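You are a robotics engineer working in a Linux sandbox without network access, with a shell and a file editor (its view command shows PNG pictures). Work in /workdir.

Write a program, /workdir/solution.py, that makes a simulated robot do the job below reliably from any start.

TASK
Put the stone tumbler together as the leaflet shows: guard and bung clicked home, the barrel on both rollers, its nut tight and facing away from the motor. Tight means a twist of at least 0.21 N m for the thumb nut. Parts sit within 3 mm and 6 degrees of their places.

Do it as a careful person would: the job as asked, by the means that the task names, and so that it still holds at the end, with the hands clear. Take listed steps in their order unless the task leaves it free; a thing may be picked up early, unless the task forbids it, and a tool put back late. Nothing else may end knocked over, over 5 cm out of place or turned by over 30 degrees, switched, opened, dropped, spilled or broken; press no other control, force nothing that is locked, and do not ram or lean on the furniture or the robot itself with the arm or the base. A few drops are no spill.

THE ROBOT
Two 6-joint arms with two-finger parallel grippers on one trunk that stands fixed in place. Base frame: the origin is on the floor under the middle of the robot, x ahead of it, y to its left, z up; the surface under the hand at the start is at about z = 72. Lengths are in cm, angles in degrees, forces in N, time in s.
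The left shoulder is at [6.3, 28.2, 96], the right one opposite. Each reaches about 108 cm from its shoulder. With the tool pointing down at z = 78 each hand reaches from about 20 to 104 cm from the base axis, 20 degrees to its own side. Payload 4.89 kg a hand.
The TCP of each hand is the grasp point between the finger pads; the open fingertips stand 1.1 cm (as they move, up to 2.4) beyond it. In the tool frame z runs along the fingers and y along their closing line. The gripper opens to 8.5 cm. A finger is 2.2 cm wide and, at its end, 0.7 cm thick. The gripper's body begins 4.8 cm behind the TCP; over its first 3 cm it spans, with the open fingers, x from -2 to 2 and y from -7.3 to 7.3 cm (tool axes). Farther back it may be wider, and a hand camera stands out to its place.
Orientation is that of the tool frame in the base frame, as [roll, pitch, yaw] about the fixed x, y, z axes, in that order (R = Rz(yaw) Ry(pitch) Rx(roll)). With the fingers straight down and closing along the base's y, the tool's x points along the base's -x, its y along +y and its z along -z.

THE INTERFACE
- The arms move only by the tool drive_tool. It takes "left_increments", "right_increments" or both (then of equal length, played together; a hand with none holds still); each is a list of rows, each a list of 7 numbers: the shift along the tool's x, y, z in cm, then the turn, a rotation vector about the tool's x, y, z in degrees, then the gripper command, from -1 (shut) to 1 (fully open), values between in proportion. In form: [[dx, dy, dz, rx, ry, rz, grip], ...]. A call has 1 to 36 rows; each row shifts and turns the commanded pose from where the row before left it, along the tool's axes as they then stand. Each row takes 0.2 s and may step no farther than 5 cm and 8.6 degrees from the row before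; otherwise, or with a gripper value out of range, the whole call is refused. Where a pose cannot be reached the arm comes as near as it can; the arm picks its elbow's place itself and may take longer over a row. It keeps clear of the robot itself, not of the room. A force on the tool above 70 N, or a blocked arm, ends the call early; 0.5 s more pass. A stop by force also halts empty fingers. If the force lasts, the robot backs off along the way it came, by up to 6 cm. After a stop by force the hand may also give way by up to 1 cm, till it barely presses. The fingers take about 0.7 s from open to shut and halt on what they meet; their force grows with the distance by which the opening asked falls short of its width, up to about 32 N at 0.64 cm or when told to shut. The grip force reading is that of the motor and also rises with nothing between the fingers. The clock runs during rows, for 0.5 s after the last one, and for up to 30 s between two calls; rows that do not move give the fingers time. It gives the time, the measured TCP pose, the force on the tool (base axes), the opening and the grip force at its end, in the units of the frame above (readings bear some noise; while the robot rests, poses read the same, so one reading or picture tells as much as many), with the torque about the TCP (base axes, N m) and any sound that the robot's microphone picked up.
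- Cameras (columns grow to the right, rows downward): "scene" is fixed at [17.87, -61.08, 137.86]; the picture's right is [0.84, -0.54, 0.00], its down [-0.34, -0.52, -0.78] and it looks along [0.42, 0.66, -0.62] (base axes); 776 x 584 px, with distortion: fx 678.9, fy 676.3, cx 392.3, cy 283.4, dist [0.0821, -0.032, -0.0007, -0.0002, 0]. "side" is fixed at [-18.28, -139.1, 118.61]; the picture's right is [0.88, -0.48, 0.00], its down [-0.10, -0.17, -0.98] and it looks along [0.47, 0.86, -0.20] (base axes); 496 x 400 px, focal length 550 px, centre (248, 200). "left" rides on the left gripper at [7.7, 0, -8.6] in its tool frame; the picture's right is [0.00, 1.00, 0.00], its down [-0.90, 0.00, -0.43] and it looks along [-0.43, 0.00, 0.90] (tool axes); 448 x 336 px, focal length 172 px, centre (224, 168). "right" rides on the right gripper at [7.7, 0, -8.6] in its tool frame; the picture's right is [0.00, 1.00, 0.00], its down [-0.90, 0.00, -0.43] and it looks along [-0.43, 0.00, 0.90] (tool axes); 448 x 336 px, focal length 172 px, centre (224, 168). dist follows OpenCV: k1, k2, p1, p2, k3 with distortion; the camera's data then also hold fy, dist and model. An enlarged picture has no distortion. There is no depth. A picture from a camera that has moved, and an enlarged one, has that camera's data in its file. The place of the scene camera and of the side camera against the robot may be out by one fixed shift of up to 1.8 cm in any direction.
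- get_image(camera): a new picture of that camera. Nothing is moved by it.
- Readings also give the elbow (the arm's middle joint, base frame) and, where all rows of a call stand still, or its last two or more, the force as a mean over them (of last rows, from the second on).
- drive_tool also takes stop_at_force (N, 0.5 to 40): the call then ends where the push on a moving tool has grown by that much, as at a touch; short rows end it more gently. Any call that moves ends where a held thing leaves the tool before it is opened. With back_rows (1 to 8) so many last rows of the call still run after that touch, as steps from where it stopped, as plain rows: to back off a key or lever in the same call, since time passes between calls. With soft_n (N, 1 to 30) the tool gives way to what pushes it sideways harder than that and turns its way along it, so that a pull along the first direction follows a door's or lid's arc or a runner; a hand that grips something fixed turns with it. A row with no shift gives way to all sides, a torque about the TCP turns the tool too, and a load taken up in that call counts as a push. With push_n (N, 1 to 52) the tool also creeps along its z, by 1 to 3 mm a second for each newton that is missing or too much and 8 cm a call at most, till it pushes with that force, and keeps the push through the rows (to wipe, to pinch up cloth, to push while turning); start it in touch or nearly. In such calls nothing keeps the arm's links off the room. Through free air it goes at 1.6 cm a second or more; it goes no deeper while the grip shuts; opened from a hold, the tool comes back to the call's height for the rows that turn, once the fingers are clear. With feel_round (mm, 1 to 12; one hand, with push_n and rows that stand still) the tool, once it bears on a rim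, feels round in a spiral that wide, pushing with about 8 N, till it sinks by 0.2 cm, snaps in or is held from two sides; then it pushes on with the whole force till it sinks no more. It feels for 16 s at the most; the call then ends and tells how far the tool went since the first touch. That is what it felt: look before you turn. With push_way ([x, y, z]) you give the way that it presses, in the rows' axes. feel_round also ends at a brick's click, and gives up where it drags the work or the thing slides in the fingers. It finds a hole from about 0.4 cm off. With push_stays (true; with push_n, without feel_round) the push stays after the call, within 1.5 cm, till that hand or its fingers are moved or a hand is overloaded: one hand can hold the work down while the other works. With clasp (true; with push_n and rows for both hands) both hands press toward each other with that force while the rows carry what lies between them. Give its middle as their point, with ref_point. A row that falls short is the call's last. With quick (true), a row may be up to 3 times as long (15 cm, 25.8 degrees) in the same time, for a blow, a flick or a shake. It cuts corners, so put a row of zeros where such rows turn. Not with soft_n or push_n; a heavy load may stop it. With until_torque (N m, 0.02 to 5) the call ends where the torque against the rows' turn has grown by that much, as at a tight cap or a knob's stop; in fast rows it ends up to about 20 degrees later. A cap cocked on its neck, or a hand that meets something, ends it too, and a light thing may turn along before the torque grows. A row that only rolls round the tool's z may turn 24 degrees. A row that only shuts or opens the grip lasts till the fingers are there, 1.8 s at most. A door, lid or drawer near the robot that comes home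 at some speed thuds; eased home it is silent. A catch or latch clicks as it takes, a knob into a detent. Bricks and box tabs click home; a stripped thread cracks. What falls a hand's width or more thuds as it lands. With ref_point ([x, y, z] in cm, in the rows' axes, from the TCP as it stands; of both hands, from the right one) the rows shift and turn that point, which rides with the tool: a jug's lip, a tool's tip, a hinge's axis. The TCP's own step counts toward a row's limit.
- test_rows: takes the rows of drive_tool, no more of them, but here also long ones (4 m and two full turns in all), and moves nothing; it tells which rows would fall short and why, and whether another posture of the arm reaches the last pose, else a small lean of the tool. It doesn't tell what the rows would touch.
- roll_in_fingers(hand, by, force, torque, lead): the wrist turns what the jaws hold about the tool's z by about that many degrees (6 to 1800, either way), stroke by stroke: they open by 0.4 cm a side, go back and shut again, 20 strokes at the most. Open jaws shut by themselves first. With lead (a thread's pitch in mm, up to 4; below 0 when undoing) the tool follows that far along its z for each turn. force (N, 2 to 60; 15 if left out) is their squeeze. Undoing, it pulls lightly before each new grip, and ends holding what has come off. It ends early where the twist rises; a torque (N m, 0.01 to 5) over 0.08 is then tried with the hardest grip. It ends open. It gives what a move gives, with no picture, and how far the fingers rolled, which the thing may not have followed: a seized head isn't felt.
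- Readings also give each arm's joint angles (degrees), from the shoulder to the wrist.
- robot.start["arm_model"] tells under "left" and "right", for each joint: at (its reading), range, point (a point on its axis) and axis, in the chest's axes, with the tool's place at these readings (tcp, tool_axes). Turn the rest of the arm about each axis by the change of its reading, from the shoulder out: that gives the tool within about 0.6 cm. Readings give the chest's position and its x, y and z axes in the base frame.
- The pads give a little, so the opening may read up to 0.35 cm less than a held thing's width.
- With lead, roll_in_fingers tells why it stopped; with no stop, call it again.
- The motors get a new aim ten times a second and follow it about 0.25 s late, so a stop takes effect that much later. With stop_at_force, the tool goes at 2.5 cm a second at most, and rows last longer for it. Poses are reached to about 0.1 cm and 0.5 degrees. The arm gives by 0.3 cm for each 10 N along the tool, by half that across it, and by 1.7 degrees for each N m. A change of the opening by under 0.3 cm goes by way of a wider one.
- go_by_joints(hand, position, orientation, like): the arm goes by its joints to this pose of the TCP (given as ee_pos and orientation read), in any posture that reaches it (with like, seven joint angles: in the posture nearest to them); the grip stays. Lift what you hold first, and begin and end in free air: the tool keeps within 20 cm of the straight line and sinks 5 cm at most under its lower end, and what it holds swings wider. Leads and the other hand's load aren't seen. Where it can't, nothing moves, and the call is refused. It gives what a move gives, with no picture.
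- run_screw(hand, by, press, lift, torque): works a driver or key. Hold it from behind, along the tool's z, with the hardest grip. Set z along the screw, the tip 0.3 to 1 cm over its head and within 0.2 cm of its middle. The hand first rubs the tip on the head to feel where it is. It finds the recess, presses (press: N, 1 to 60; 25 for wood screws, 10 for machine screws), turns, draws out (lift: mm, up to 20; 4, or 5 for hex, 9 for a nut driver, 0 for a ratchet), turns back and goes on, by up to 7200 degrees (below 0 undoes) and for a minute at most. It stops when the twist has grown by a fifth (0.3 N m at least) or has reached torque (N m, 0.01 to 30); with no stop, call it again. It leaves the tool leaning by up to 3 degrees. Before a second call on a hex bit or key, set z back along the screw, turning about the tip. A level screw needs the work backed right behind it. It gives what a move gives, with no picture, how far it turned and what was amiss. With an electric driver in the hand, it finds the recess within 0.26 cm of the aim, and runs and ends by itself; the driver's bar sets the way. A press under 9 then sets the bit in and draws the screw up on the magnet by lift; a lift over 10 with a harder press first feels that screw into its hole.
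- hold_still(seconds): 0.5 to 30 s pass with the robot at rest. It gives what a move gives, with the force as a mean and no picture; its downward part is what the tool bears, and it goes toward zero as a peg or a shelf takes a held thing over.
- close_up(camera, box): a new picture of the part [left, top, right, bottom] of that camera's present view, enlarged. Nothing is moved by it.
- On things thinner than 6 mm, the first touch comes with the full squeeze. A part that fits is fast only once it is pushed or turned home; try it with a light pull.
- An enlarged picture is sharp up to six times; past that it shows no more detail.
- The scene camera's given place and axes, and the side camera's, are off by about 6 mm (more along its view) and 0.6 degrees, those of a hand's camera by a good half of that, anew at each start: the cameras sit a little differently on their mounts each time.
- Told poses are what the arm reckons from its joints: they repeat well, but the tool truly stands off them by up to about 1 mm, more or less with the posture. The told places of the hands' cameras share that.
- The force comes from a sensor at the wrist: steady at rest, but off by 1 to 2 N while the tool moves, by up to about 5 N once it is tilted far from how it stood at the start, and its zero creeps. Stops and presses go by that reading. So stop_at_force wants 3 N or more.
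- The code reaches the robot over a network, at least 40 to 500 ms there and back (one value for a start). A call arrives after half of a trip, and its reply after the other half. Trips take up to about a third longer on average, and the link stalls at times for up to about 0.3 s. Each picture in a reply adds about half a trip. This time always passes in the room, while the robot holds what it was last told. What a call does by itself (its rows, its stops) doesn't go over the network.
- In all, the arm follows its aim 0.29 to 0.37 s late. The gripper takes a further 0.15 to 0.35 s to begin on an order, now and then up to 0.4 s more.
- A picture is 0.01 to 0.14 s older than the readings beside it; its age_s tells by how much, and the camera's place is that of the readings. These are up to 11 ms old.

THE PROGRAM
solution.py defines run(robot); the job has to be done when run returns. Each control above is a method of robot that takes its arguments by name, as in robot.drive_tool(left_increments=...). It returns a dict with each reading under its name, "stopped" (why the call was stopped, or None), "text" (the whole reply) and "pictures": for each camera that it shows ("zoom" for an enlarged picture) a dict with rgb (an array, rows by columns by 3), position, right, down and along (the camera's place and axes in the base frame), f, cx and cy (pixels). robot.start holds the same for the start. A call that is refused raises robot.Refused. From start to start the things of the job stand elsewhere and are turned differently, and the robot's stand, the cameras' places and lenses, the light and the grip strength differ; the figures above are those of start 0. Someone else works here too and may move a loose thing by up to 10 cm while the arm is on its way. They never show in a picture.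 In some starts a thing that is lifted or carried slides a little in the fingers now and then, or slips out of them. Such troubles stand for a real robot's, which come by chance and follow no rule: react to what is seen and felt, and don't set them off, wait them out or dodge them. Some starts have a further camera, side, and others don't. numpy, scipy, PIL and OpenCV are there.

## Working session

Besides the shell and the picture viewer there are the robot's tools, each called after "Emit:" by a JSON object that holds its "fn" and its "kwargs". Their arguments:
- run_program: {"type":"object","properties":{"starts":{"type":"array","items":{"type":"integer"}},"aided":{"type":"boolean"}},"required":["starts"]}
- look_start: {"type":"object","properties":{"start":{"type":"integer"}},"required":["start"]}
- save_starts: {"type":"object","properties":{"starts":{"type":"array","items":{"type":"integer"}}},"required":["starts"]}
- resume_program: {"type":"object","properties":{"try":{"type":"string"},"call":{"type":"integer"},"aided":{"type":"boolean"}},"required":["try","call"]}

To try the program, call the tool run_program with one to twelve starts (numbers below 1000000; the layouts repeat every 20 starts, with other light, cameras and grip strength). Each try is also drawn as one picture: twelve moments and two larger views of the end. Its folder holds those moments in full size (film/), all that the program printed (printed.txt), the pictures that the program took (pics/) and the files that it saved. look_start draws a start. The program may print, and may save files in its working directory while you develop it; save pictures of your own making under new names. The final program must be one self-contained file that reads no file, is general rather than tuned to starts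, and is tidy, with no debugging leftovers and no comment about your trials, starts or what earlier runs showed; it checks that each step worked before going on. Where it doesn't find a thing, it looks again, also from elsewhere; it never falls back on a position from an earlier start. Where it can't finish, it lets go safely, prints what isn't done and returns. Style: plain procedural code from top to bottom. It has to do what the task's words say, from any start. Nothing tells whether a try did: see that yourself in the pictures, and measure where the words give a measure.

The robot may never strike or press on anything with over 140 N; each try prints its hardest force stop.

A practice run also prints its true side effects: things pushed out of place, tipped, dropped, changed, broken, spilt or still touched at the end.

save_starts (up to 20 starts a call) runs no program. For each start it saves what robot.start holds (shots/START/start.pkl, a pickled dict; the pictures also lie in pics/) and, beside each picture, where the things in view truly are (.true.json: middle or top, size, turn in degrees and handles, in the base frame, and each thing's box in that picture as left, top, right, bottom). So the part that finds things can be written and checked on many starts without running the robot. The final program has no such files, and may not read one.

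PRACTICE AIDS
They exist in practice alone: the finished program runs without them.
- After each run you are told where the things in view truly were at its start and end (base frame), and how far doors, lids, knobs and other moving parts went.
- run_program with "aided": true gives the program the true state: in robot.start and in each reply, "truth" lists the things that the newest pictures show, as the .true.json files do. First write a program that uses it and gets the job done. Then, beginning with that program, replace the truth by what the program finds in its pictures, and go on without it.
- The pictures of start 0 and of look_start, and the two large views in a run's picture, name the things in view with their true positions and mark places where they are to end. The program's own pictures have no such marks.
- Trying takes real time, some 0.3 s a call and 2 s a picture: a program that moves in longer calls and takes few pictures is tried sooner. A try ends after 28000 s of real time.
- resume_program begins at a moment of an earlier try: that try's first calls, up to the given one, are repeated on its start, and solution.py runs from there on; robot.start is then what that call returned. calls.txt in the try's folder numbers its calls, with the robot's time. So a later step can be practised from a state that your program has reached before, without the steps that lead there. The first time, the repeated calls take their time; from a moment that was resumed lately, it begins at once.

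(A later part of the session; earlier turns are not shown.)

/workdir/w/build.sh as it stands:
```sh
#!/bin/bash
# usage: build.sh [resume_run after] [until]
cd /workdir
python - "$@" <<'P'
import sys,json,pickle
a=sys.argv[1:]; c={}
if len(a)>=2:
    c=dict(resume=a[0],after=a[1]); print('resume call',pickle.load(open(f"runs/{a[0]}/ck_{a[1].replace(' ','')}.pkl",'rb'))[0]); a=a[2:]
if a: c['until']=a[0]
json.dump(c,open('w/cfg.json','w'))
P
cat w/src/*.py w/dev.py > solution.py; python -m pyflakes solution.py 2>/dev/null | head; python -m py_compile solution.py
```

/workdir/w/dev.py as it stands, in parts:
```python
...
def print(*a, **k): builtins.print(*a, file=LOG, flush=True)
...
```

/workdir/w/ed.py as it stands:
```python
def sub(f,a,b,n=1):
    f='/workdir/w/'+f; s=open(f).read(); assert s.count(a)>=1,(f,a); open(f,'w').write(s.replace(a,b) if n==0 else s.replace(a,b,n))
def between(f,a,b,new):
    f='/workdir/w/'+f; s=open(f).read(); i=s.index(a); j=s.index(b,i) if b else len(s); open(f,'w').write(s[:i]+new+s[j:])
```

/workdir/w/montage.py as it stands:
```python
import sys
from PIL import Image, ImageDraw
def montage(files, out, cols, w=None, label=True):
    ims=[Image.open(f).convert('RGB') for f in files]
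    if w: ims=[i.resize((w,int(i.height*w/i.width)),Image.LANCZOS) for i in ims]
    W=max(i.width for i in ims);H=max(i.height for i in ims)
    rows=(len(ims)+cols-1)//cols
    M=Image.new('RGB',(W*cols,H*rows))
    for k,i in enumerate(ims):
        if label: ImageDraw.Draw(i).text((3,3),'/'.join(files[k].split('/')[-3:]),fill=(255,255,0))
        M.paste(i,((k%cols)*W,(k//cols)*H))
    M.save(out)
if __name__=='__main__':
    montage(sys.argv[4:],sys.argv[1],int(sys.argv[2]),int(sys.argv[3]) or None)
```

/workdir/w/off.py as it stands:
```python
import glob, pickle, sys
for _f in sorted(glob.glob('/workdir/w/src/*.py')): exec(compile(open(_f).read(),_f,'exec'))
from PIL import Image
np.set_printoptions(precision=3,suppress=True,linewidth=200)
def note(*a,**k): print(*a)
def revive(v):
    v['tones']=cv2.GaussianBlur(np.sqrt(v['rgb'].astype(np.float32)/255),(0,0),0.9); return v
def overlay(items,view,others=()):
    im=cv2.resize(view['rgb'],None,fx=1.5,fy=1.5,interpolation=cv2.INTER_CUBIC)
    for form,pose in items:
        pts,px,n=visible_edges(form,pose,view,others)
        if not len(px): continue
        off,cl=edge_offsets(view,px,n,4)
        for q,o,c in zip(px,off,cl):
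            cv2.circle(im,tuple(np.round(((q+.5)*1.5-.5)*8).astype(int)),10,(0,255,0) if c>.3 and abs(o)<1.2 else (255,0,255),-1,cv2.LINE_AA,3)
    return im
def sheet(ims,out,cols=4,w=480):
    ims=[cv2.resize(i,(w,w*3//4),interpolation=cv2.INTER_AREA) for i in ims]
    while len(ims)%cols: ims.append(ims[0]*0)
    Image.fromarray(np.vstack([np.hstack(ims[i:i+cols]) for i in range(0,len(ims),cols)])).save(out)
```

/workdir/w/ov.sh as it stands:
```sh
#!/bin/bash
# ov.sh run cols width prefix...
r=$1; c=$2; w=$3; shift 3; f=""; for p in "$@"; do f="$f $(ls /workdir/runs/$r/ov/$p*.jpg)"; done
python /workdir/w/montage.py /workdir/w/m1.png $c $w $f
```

```bash
cd /workdir
cat > /tmp/a.py <<'E'
exec(open('/workdir/w/off.py').read())
import json
ims=[]
for r,c in (('019_start41',22),('019_start44',22)):
    pass
fs=sorted(glob.glob('/workdir/runs/019_start44/pics/*zoom*.png')); print(len(fs),[f[-20:] for f in fs[:12]])
sheet([np.array(Image.open(f).convert('RGB')) for f in (fs[3],fs[4],fs[6],fs[7],fs[8],fs[9])],'/workdir/w/m1.png',3,520)
E
python /tmp/a.py
```

```text
108 ['44/pics/004_zoom.png', '44/pics/006_zoom.png', '44/pics/009_zoom.png', '44/pics/013_zoom.png', '44/pics/015_zoom.png', '44/pics/018_zoom.png', '44/pics/020_zoom.png', '44/pics/023_zoom.png', '44/pics/025_zoom.png', '44/pics/028_zoom.png', '44/pics/033_zoom.png', '44/pics/035_zoom.png']
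```

View /workdir/w/m1.png

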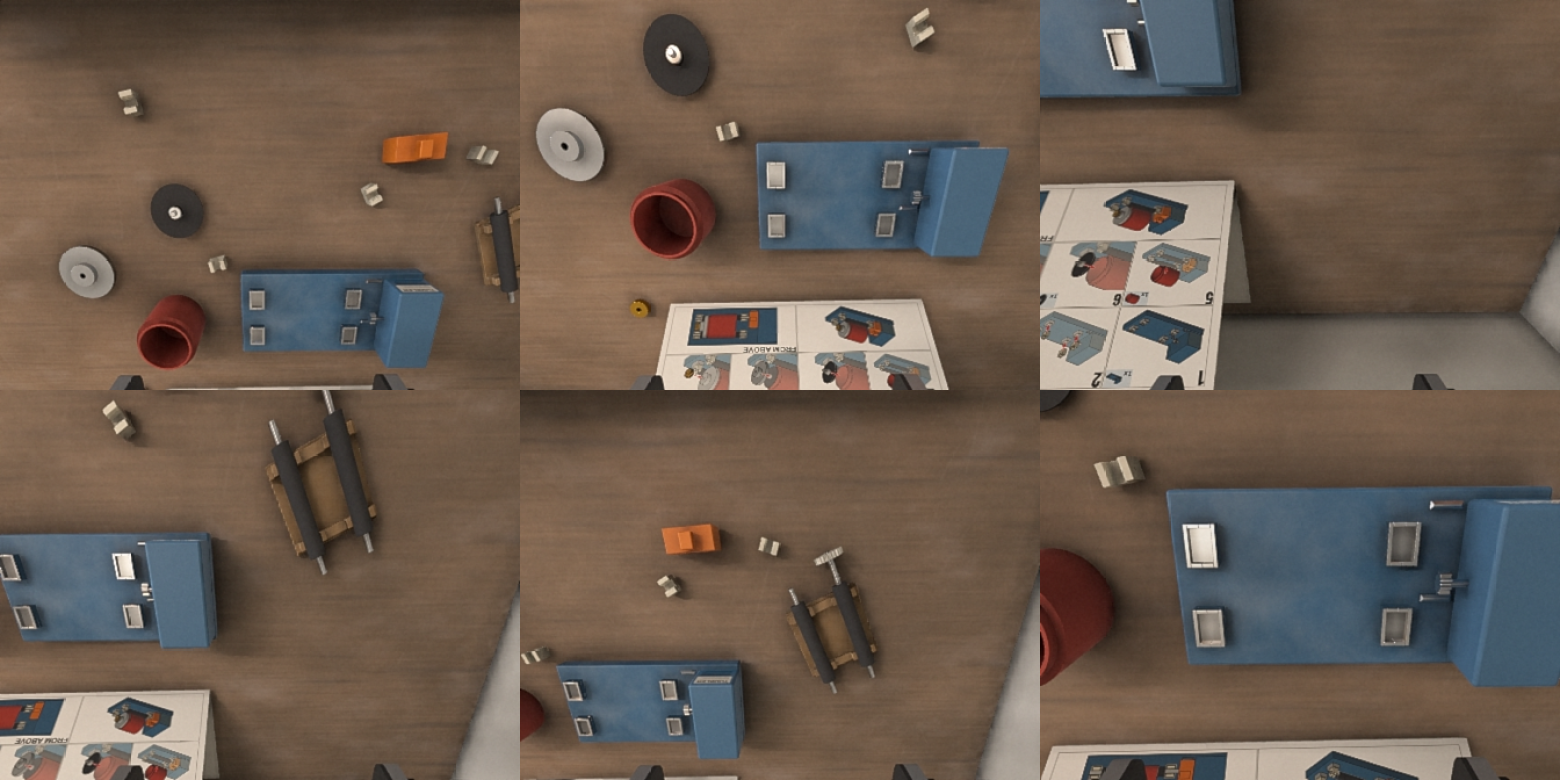

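```bash
cd /workdir/w; wc -l src/*.py dev.py off.py ed.py build.sh ov.sh
```

```text
   69 src/a_base.py
  181 src/b_shapes.py
  171 src/c_motion.py
  163 src/d_vision.py
  270 src/e_finding.py
  141 src/f_handling.py
  101 src/g_steps.py
  203 src/h_level.py
   47 src/z_run.py
   77 dev.py
   20 off.py
    4 ed.py
   12 build.sh
    4 ov.sh
 1463 total
```

```bash
cd /workdir/w; cat src/a_base.py src/b_shapes.py src/c_motion.py
```

```text
"""Builds the stone tumbler in the leaflet's order: blocks, rollers, guard, barrel, bung, lid, nut.

Lengths are in cm and angles in degrees. A pose is a pair (position, rotation matrix).
Parts are found by colour and measured by fitting their edges in the hand cameras' pictures.
"""
import warnings

import cv2
import numpy as np
from scipy.optimize import least_squares
from scipy.spatial.transform import Rotation

warnings.filterwarnings("ignore", "Gimbal lock")

HANDS = ("left", "right")
UP = np.array([0.0, 0.0, 1.0])
EYE = np.eye(3)
DOWN = np.diag([-1.0, 1.0, -1.0])   # fingers down, camera on the robot's side
TABLE_Z = 72.0

state = {}                          # the robot, its last readings and all that has been measured


class Trouble(Exception):
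    """A step that cannot be finished."""


# ---------------------------------------------------------------- poses

def vec(*values):
    return np.array(values, float)


def turn(x=0.0, y=0.0, z=0.0):
    """The rotation matrix of a rotation vector."""
    return Rotation.from_rotvec([x, y, z], degrees=True).as_matrix()


def turn_between(first, second):
    """The rotation vector from one orientation to another, in the axes of the first."""
    return Rotation.from_matrix(first.T @ second).as_rotvec(degrees=True)


def compose(outer, inner):
    return outer[0] + outer[1] @ inner[0], outer[1] @ inner[1]


def inverse(pose):
    return -pose[1].T @ pose[0], pose[1].T


def shifted(pose, by):
    return pose[0] + by, pose[1]


def ahead(pose, distance):
    return pose[0] + distance * pose[1][:, 2], pose[1]


def heading(direction):
    return np.degrees(np.arctan2(direction[1], direction[0]))


def wrapped(angle, period=360.0):
    return (angle + period / 2) % period - period / 2


def angle_between(a, b):
    return np.degrees(np.arctan2(np.linalg.norm(np.cross(a, b)), a @ b))


# ---------------------------------------------------------------- shapes
# A shape has solids, which hide and block things, and edges, which show in pictures.
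# A solid is a box (x0, x1, y0, y1, z0, z1) or a drum about z (radius, z0, z1).
# An edge is a set of rows (point, direction).

def line(a, b, count=10):
    a, b = vec(*a), vec(*b)
    steps = np.linspace(0.12, 0.88, count)[:, None]
    return np.hstack([a + steps * (b - a), np.tile((b - a) / np.linalg.norm(b - a), (count, 1))])


def loop(corners, count=10):
    return np.vstack([line(a, b, count) for a, b in zip(corners, corners[1:] + corners[:1])])


def rectangle(x0, x1, y0, y1, z, count=10):
    return loop([(x0, y0, z), (x1, y0, z), (x1, y1, z), (x0, y1, z)], count)


def uprights(x0, x1, y0, y1, z0, z1, count=10):
    return np.vstack([line((x, y, z0), (x, y, z1), count) for x in (x0, x1) for y in (y0, y1)])


def circle(radius, z, count=60):
    a = np.linspace(0, 2 * np.pi, count, endpoint=False)
    c, s = np.cos(a), np.sin(a)
    return np.c_[radius * c, radius * s, np.full(count, z), -s, c, np.zeros(count)]


def skin(solids, step):
    """Points on the surfaces of solids."""
    points = []
    for solid in solids:
        spans = [np.linspace(a, b, 2 + int((b - a) / step)) for a, b in zip(solid[-2::-2], solid[::-2])][::-1]
        if len(solid) == 6:
            cells = np.stack(np.meshgrid(*spans), -1).reshape(-1, 3)
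            points.append(cells[((cells == solid[0::2]) | (cells == solid[1::2])).any(1)])
        else:
            points += [circle(solid[0], z, 4 + int(6 * solid[0] / step))[:, :3] for z in spans[0]]
    return np.vstack(points)


def shape(solids, edges, outlines=()):
    """Outlines are the drums whose sides count as edges."""
    points = skin(solids, max(0.8, np.abs(np.concatenate(solids)).max() / 12))
    middle = (points.min(0) + points.max(0)).round(1) / 2
    return {"solids": solids, "edges": np.vstack(edges), "outlines": outlines, "skin": points,
            "middle": middle, "radius": np.linalg.norm(points - middle, axis=1).max()}


# The frame's axes: from the middle of its underside, x across it and y toward the motor.
SOCKETS = [(3.2, 3.25), (-3.2, 3.25), (3.2, -11.75), (-3.2, -11.75)]
RIM_Z, SOCKET_FLOOR_Z, DECK_Z = 4.3, 3.6, 3.0
ROLLER_Y, ROLLER_Z = -4.25, 5.5
BARREL_Y, BARREL_Z = 0.75, 10.1

FRAME = shape(
    [(-7, 7, -14.25, 14.25, 0, DECK_Z), (-6, 6, 8, 14, DECK_Z, 9.5)],
    [rectangle(x - a, x + a, y - b, y + b, RIM_Z, count)
     for x, y in SOCKETS for a, b, count in ((1.545, 1.145, 12), (1.26, 0.87, 5))])

BLOCK_PROFILE = [(-1.2, 0), (1.2, 0), (1.2, 2.65), (0.65, 2.65), (0.46, 2.3), (0.46, 1.53),
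                 (-0.46, 1.53), (-0.46, 2.3), (-0.65, 2.65), (-1.2, 2.65)]
BLOCK = shape(
    [(-1.2, 1.2, -0.8, 0.8, 0, 1.53), (0.46, 1.2, -0.8, 0.8, 0, 2.3), (-1.2, -0.46, -0.8, 0.8, 0, 2.3),
     (0.65, 1.2, -0.8, 0.8, 0, 2.65), (-1.2, -0.65, -0.8, 0.8, 0, 2.65)],
    [line((a[0], y, a[1]), (b[0], y, b[1]), 2 + int(6 * np.hypot(a[0] - b[0], a[1] - b[1])))
     for y in (-0.8, 0.8) for a, b in zip(BLOCK_PROFILE, BLOCK_PROFILE[1:] + BLOCK_PROFILE[:1])]
    + [line((x, -0.8, z), (x, 0.8, z)) for x, z in BLOCK_PROFILE if z != 2.3])

# The guard is open toward +y; its wall at -y has a slot for the shaft.
GUARD = shape(
    [(-3.1, 3.1, -1.45, 1.45, 4.7, 4.95), (-3.1, -2.85, -1.45, 1.45, 0, 4.95), (2.85, 3.1, -1.45, 1.45, 0, 4.95),
     (-3.1, 3.1, -1.45, -1.15, 0, 4.95), (-0.8, 0.8, -1.31, 0.79, 4.95, 6.5)],
    [rectangle(-3.1, 3.1, -1.45, 1.45, 4.95, 14), uprights(-3.1, 3.1, -1.45, 1.45, 0, 4.95),
     rectangle(-0.8, 0.8, -1.31, 0.79, 6.5, 7),
     line((-3.1, -1.45, 0), (-1.4, -1.45, 0), 5), line((-0.22, -1.45, 0), (3.1, -1.45, 0), 8)]
    + [line((x, -1.45, 0), (x, 1.45, 0), 8) for x in (-3.1, 3.1)]
    + [line((x, -1.45, 0), (x, -1.45, 3.2), 8) for x in (-1.4, -0.22)])

ROLLER_EDGES = [circle(1.09, 6.41, 30), circle(1.09, -6.41, 30), circle(0.38, -8.78, 12)]
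PLAIN = shape([(1.1, -6.4, 6.4), (0.4, -8.8, 8.8)], ROLLER_EDGES + [circle(0.38, 8.78, 12)],
              [(1.09, -6.4, 6.4), (0.39, -8.8, -6.4), (0.39, 6.4, 8.8)])
GEARED = shape([(1.1, -6.4, 6.4), (0.4, -8.8, 11), (1.8, 10, 10.8)],
               ROLLER_EDGES + [circle(1.8, 10, 24), circle(1.8, 10.8, 24)],
               [(1.09, -6.4, 6.4), (0.39, -8.8, -6.4), (0.39, 6.4, 10)])

BARREL = shape([(4.49, 0, 8.78), (3.89, 8.78, 10)],
               [circle(4.49, 0), circle(4.49, 8.78), circle(3.89, 10), circle(3.6, 10)],
               [(4.49, 0, 8.78), (3.89, 8.78, 10)])
BUNG = shape([(3.42, 0, 0.8), (3.88, 0.8, 1.1), (0.9, 1.1, 2.17), (0.4, 2.17, 3.5)],
             [circle(3.88, 0.8), circle(3.88, 1.1, 90), circle(0.9, 2.17, 30)], [(0.38, 2.3, 3.5)])
LID = shape([(4.245, 0, 1.2), (1.78, 1.2, 2.5)],
            [circle(4.245, 0), circle(4.245, 1.2, 90), circle(1.78, 2.5, 40), circle(0.46, 2.5, 24)],
            [(1.78, 1.2, 2.5)])
NUT = shape([(1.44, 0, 1.58)], [circle(1.44, 0, 41), circle(1.44, 1.58, 61), circle(0.445, 1.58, 30)],
            [(1.48, 0, 1.58)])

CRADLE = shape([(-5.5, 5.5, -5.5, 5.5, 0, 0.8), (-5.5, 5.5, 4, 5.5, 0, 2.4), (-5.5, 5.5, -5.5, -4, 0, 2.4)],
               [rectangle(-5.5, 5.5, -5.5, 5.5, 0.8)])
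# The leaflet's axes: from the middle of its front edge on the table, z up its leaning face and x into the stand.
LEAFLET_LEAN = 27.0
LEAFLET = shape([(0, 17.5, -21, 21, 0, 12), (0, 14.5, -21, 21, 12, 18), (0, 10, -21, 21, 18, 24), (0, 5, -21, 21, 24, 30)],
                [line((0, -25, 0), (0, 25, 0), 40), line((0, -21, 0), (0, -21, 12), 20), line((0, 21, 0), (0, 21, 12), 20)])

# The walls' axes: from the far left corner of the table.
WALLS = shape([(0, 5, -120, 0, 0, 50), (-80, 0, 0, 5, 0, 50)], [line((0, 0, 0), (0, -120, 0))])

BLOCKS = ["block 1", "block 2", "block 3", "block 4"]
ROLLERS = ["geared roller", "plain roller"]
FORMS = {"walls": WALLS, "leaflet": LEAFLET, "frame": FRAME, "cradle": CRADLE, "barrel": BARREL, "guard": GUARD,
         "lid": LID, "bung": BUNG, "geared roller": GEARED, "plain roller": PLAIN, "nut": NUT,
         **dict.fromkeys(BLOCKS, BLOCK)}
PARTS = list(FORMS)[4:]


def fingertip(opening):
    """How far the fingertips stand beyond the TCP at an opening."""
    return np.sqrt(5.75 ** 2 - (opening / 2 - 0.55) ** 2) - 3.3


def finger_solids(opening):
    """Pads, their backs, knuckles and links, in the tool's axes."""
    w, tip = opening / 2, fingertip(opening)
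    one = [(-1.1, 1.1, w, w + 0.7, tip - 3.8, tip), (-0.8, 0.8, w, w + 1.35, tip - 3.8, tip - 0.6),
           (-1.4, 1.4, w, w + 2.4, tip - 4.6, tip - 3.8), (-1.5, 1.5, w, w + 3.4, tip - 6, tip - 4.4),
           (-2, 2, min(w, 1.2), 5 + 0.6 * w, tip - 8, tip - 6), (-2, 2, 0, 6.4 + 0.3 * w, tip - 11.5, -5.6)]
    return one + [(x0, x1, -y1, -y0, z0, z1) for x0, x1, y0, y1, z0, z1 in one]


def hand_skin(opening):
    """Points on the fingers, the gripper, its camera and the wrist, in the tool's axes."""
    fingers = finger_solids(opening)
    return np.vstack([skin(fingers[0:4] + fingers[6:10], 0.6),
                      skin(fingers[4:6] + fingers[10:12] + [(4, 10.5, -3, 3, -13, -6.2), (5, -28, -9)], 1.5)])


def hidden(solids, points, eye, margin=0.03):
    """Which of the points the solids, shrunk by the margin, hide from the eye."""
    ray = eye - points
    ray = np.where(abs(ray) < 1e-9, 1e-9, ray)
    covered = np.zeros(len(points), bool)
    for solid in solids:
        if len(solid) == 6:
            a = (vec(*solid[0::2]) + margin - points) / ray
            b = (vec(*solid[1::2]) - margin - points) / ray
            enter, leave = np.minimum(a, b).max(1), np.maximum(a, b).min(1)
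        else:
            radius, z0, z1 = solid
            a, b = (z0 + margin - points[:, 2]) / ray[:, 2], (z1 - margin - points[:, 2]) / ray[:, 2]
            pace = (ray[:, :2] ** 2).sum(1)
            nearest = -(points[:, :2] * ray[:, :2]).sum(1) / pace
            miss = ((points[:, :2] + nearest[:, None] * ray[:, :2]) ** 2).sum(1)
            half = np.sqrt(np.maximum((radius - margin) ** 2 - miss, 0) / pace)
            enter = np.maximum(np.minimum(a, b), nearest - half)
            leave = np.minimum(np.maximum(a, b), nearest + half)
        covered |= np.maximum(enter, 0) < np.minimum(leave, 1)
    return covered


def distance_to(solids, points):
    """Each point's distance from the nearest solid, below zero inside."""
    nearest = np.full(len(points), np.inf)
    for solid in solids:
        if len(solid) == 6:
            gaps = np.maximum(vec(*solid[0::2]) - points, points - vec(*solid[1::2]))
        else:
            gaps = np.c_[np.hypot(points[:, 0], points[:, 1]) - solid[0],
                         np.maximum(solid[1] - points[:, 2], points[:, 2] - solid[2])]
        nearest = np.minimum(nearest, np.linalg.norm(np.maximum(gaps, 0), axis=1) + np.minimum(gaps.max(1), 0))
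    return nearest


def local(pose, points):
    return (points - pose[0]) @ pose[1]


def placed(pose, points):
    return pose[0] + points @ pose[1].T


# ---------------------------------------------------------------- moving the arms

def tool(hand):
    readings = state["readings"]
    return (vec(*readings[hand + "_ee_pos"]),
            Rotation.from_euler("xyz", readings[hand + "_orientation"], degrees=True).as_matrix())


def opening(hand):
    return state["readings"][hand + "_grip_width"]


def force(hand):
    return vec(*state["readings"][hand + "_contact_force"])


def twist(hand):
    return vec(*state["readings"][hand + "_moment"]) @ tool(hand)[1][:, 2]


def take_readings(readings):
    """Keeps a reply, counts the clicks in it and carries along what the hands hold."""
    state["readings"] = readings
    state["clicks"] += any(sound in str(readings.get("heard")) for sound in ("snap", "click"))
    for hand, (name, in_hand) in list(state["held"].items()):
        state["poses"][name] = compose(tool(hand), in_hand)
        if "left the tool" in str(readings["stopped"]) and hand + " hand" in readings["stopped"]:
            del state["held"][hand]
            raise Trouble(f"the {name} slipped out of the fingers")


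def drive(hand, rows, **options):
    """Plays rows of six numbers with the hand's present grip. Tells why it stopped, if it did."""
    for first in range(0, len(rows), 36):
        increments = [[*map(float, row), state["grip"][hand]] for row in rows[first:first + 36]]
        take_readings(state["robot"].drive_tool(**{hand + "_increments": increments}, **options))
        if state["readings"]["stopped"]:
            break
    return state["readings"]["stopped"]


def still(count):
    return [np.zeros(6)] * count


def rows_through(poses, pace=4.0, spin=8.0):
    """Rows along straight lines through the poses, starting and ending softly."""
    rows = []
    for (p0, r0), (p1, r1) in zip(poses, poses[1:]):
        rotation = turn_between(r0, r1)
        count = max(1, int(np.ceil(max(np.linalg.norm(p1 - p0) / pace, np.linalg.norm(rotation) / spin))))
        shares = np.ones(count) if count < 2 else np.r_[0.35, 0.65, np.ones(count - 2), 0.65, 0.35]
        for share in shares / count:
            rows.append(np.r_[r0.T @ (p1 - p0) * share, rotation * share])
            r0 = r0 @ turn(*rotation * share)
    return rows


def move(hand, *poses, pace=4.0, exact=False):
    """Moves through the poses and settles at the last; with exact, corrects what is left over."""
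    for _ in range(4 if exact else 2):
        stopped = drive(hand, rows_through([tool(hand), *poses], pace) + still(2))
        if stopped:
            raise Trouble(f"the {hand} arm was stopped: {stopped}")
        poses = poses[-1:]
        off = np.linalg.norm(tool(hand)[0] - poses[0][0])
        askew = np.linalg.norm(turn_between(tool(hand)[1], poses[0][1]))
        if off < (0.025 if exact else 0.25) and askew < (0.25 if exact else 1.0):
            break
    if off > 1.5:
        raise Trouble(f"the {hand} arm cannot reach {np.round(poses[0][0], 1)}")


def feel_to(hand, pose, limit=5.0, pace=0.15):
    """Goes slowly to a pose, unless it meets something. Tells how much of the way is left."""
    drive(hand, rows_through([tool(hand), pose], pace) + still(1), stop_at_force=limit)
    return np.linalg.norm(tool(hand)[0] - pose[0])


def back_off(hand, distance, pace=1.0):
    move(hand, ahead(tool(hand), -distance), pace=pace)


def let_go(hand, width, distance=6.0):
    state["held"].pop(hand, None)
    set_opening(hand, width)
    back_off(hand, distance)


def set_grip(hand, width):
    """Sets the opening that the next rows ask for."""
    state["grip"][hand] = float(np.clip(width / 4.25 - 1, -1, 1))


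def set_opening(hand, width):
    set_grip(hand, width)
    drive(hand, still(1))
    drive(hand, still(2))


def arm_bearing(hand, position):
    """The heading of the arm's plane when the hand points down at a position."""
    span = position[:2] - state["base"][hand]
    aside = np.degrees(np.arcsin(min(1.0, 13.0 / np.linalg.norm(span))))
    return heading(span) + (aside if hand == "left" else -aside)


def wrist_roll(hand, pose):
    """How far the wrist is turned from the middle of its range at a pose with the fingers about down."""
    return wrapped(heading(pose[1][:, 1]) - 90 - arm_bearing(hand, pose[0]))


def reaches(hand, pose):
    wrist = pose[0] - 24.2 * pose[1][:, 2]
    out = np.sqrt(max(np.sum((wrist[:2] - state["base"][hand]) ** 2) - 13.0 ** 2, 0)) - 10
    forearm_y = state["base"][hand][1] + out * np.sin(np.radians(arm_bearing(hand, wrist)))
    return (15 < np.hypot(out, wrist[2] - state["shoulder_z"]) < 79 and abs(wrist_roll(hand, pose)) < 168
            and forearm_y + 6 < state["poses"]["walls"][0][1])


def clearance(points, but=()):
    """How near the points come to any known thing."""
    middle = (points.min(0) + points.max(0)) / 2
    size = np.linalg.norm(points - middle, axis=1).max()
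    return min([distance_to(FORMS[name]["solids"], local(pose, points)).min()
                for name, pose in state["poses"].items() if name not in but
                and np.linalg.norm(middle_of(name) - middle) < size + FORMS[name]["radius"] + 3] + [3.0])


def middle_of(name):
    return placed(state["poses"][name], FORMS[name]["middle"])


def way_over(hand, pose, height):
    """Up to a height, across and down to a pose, rolling the wrist the way that its range allows."""
    start = tool(hand)
    first = vec(*start[0][:2], max(start[0][2], height)), start[1]
    last = vec(*pose[0][:2], max(pose[0][2], height)), pose[1]
    rolls = wrist_roll(hand, first), wrist_roll(hand, last)
    if abs(rolls[0] - rolls[1]) < 120:
        return [first, last]
    middle = (first[0] + last[0]) / 2
    return [first, (middle, turn(z=np.mean(rolls) + arm_bearing(hand, middle)) @ DOWN), last]


def travel(hand, pose, exact=False):
    """Goes to a pose over all that stands on the table, with the other arm out of the way."""
    park(HANDS[hand == "left"])
    state["parked"].discard(hand)
    points, but = hand_skin(opening(hand))[::3], []
    if hand in state["held"]:
        name, in_hand = state["held"][hand]
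        points, but = np.vstack([points, placed(in_hand, FORMS[name]["skin"])]), [name]
    near = np.linalg.norm((pose[0] - tool(hand)[0])[:2]) < 3
    lowest = 0 if near else TABLE_Z + 11.5 + points[:, 2].max()
    for height in max(lowest, min(pose[0][2], tool(hand)[0][2])) + np.arange(0, 30, 3):
        way = way_over(hand, pose, height)
        passed = [(p0 + share * (p1 - p0), r0 @ turn(*share * turn_between(r0, r1)))
                  for (p0, r0), (p1, r1) in zip(way, way[1:]) for share in np.linspace(0, 1, 16)]
        if all(clearance(placed(step, points), but) > 1.2 for step in passed):
            break
    move(hand, *way, pose, pace=3.0 if but else 4.0, exact=exact)


def park(hand):
    if hand not in state["parked"]:
        pose = vec(34, 35 if hand == "left" else -50, TABLE_Z + 34), DOWN
        state["parked"].add(hand)
        move(hand, *way_over(hand, pose, pose[0][2] - 4))
```

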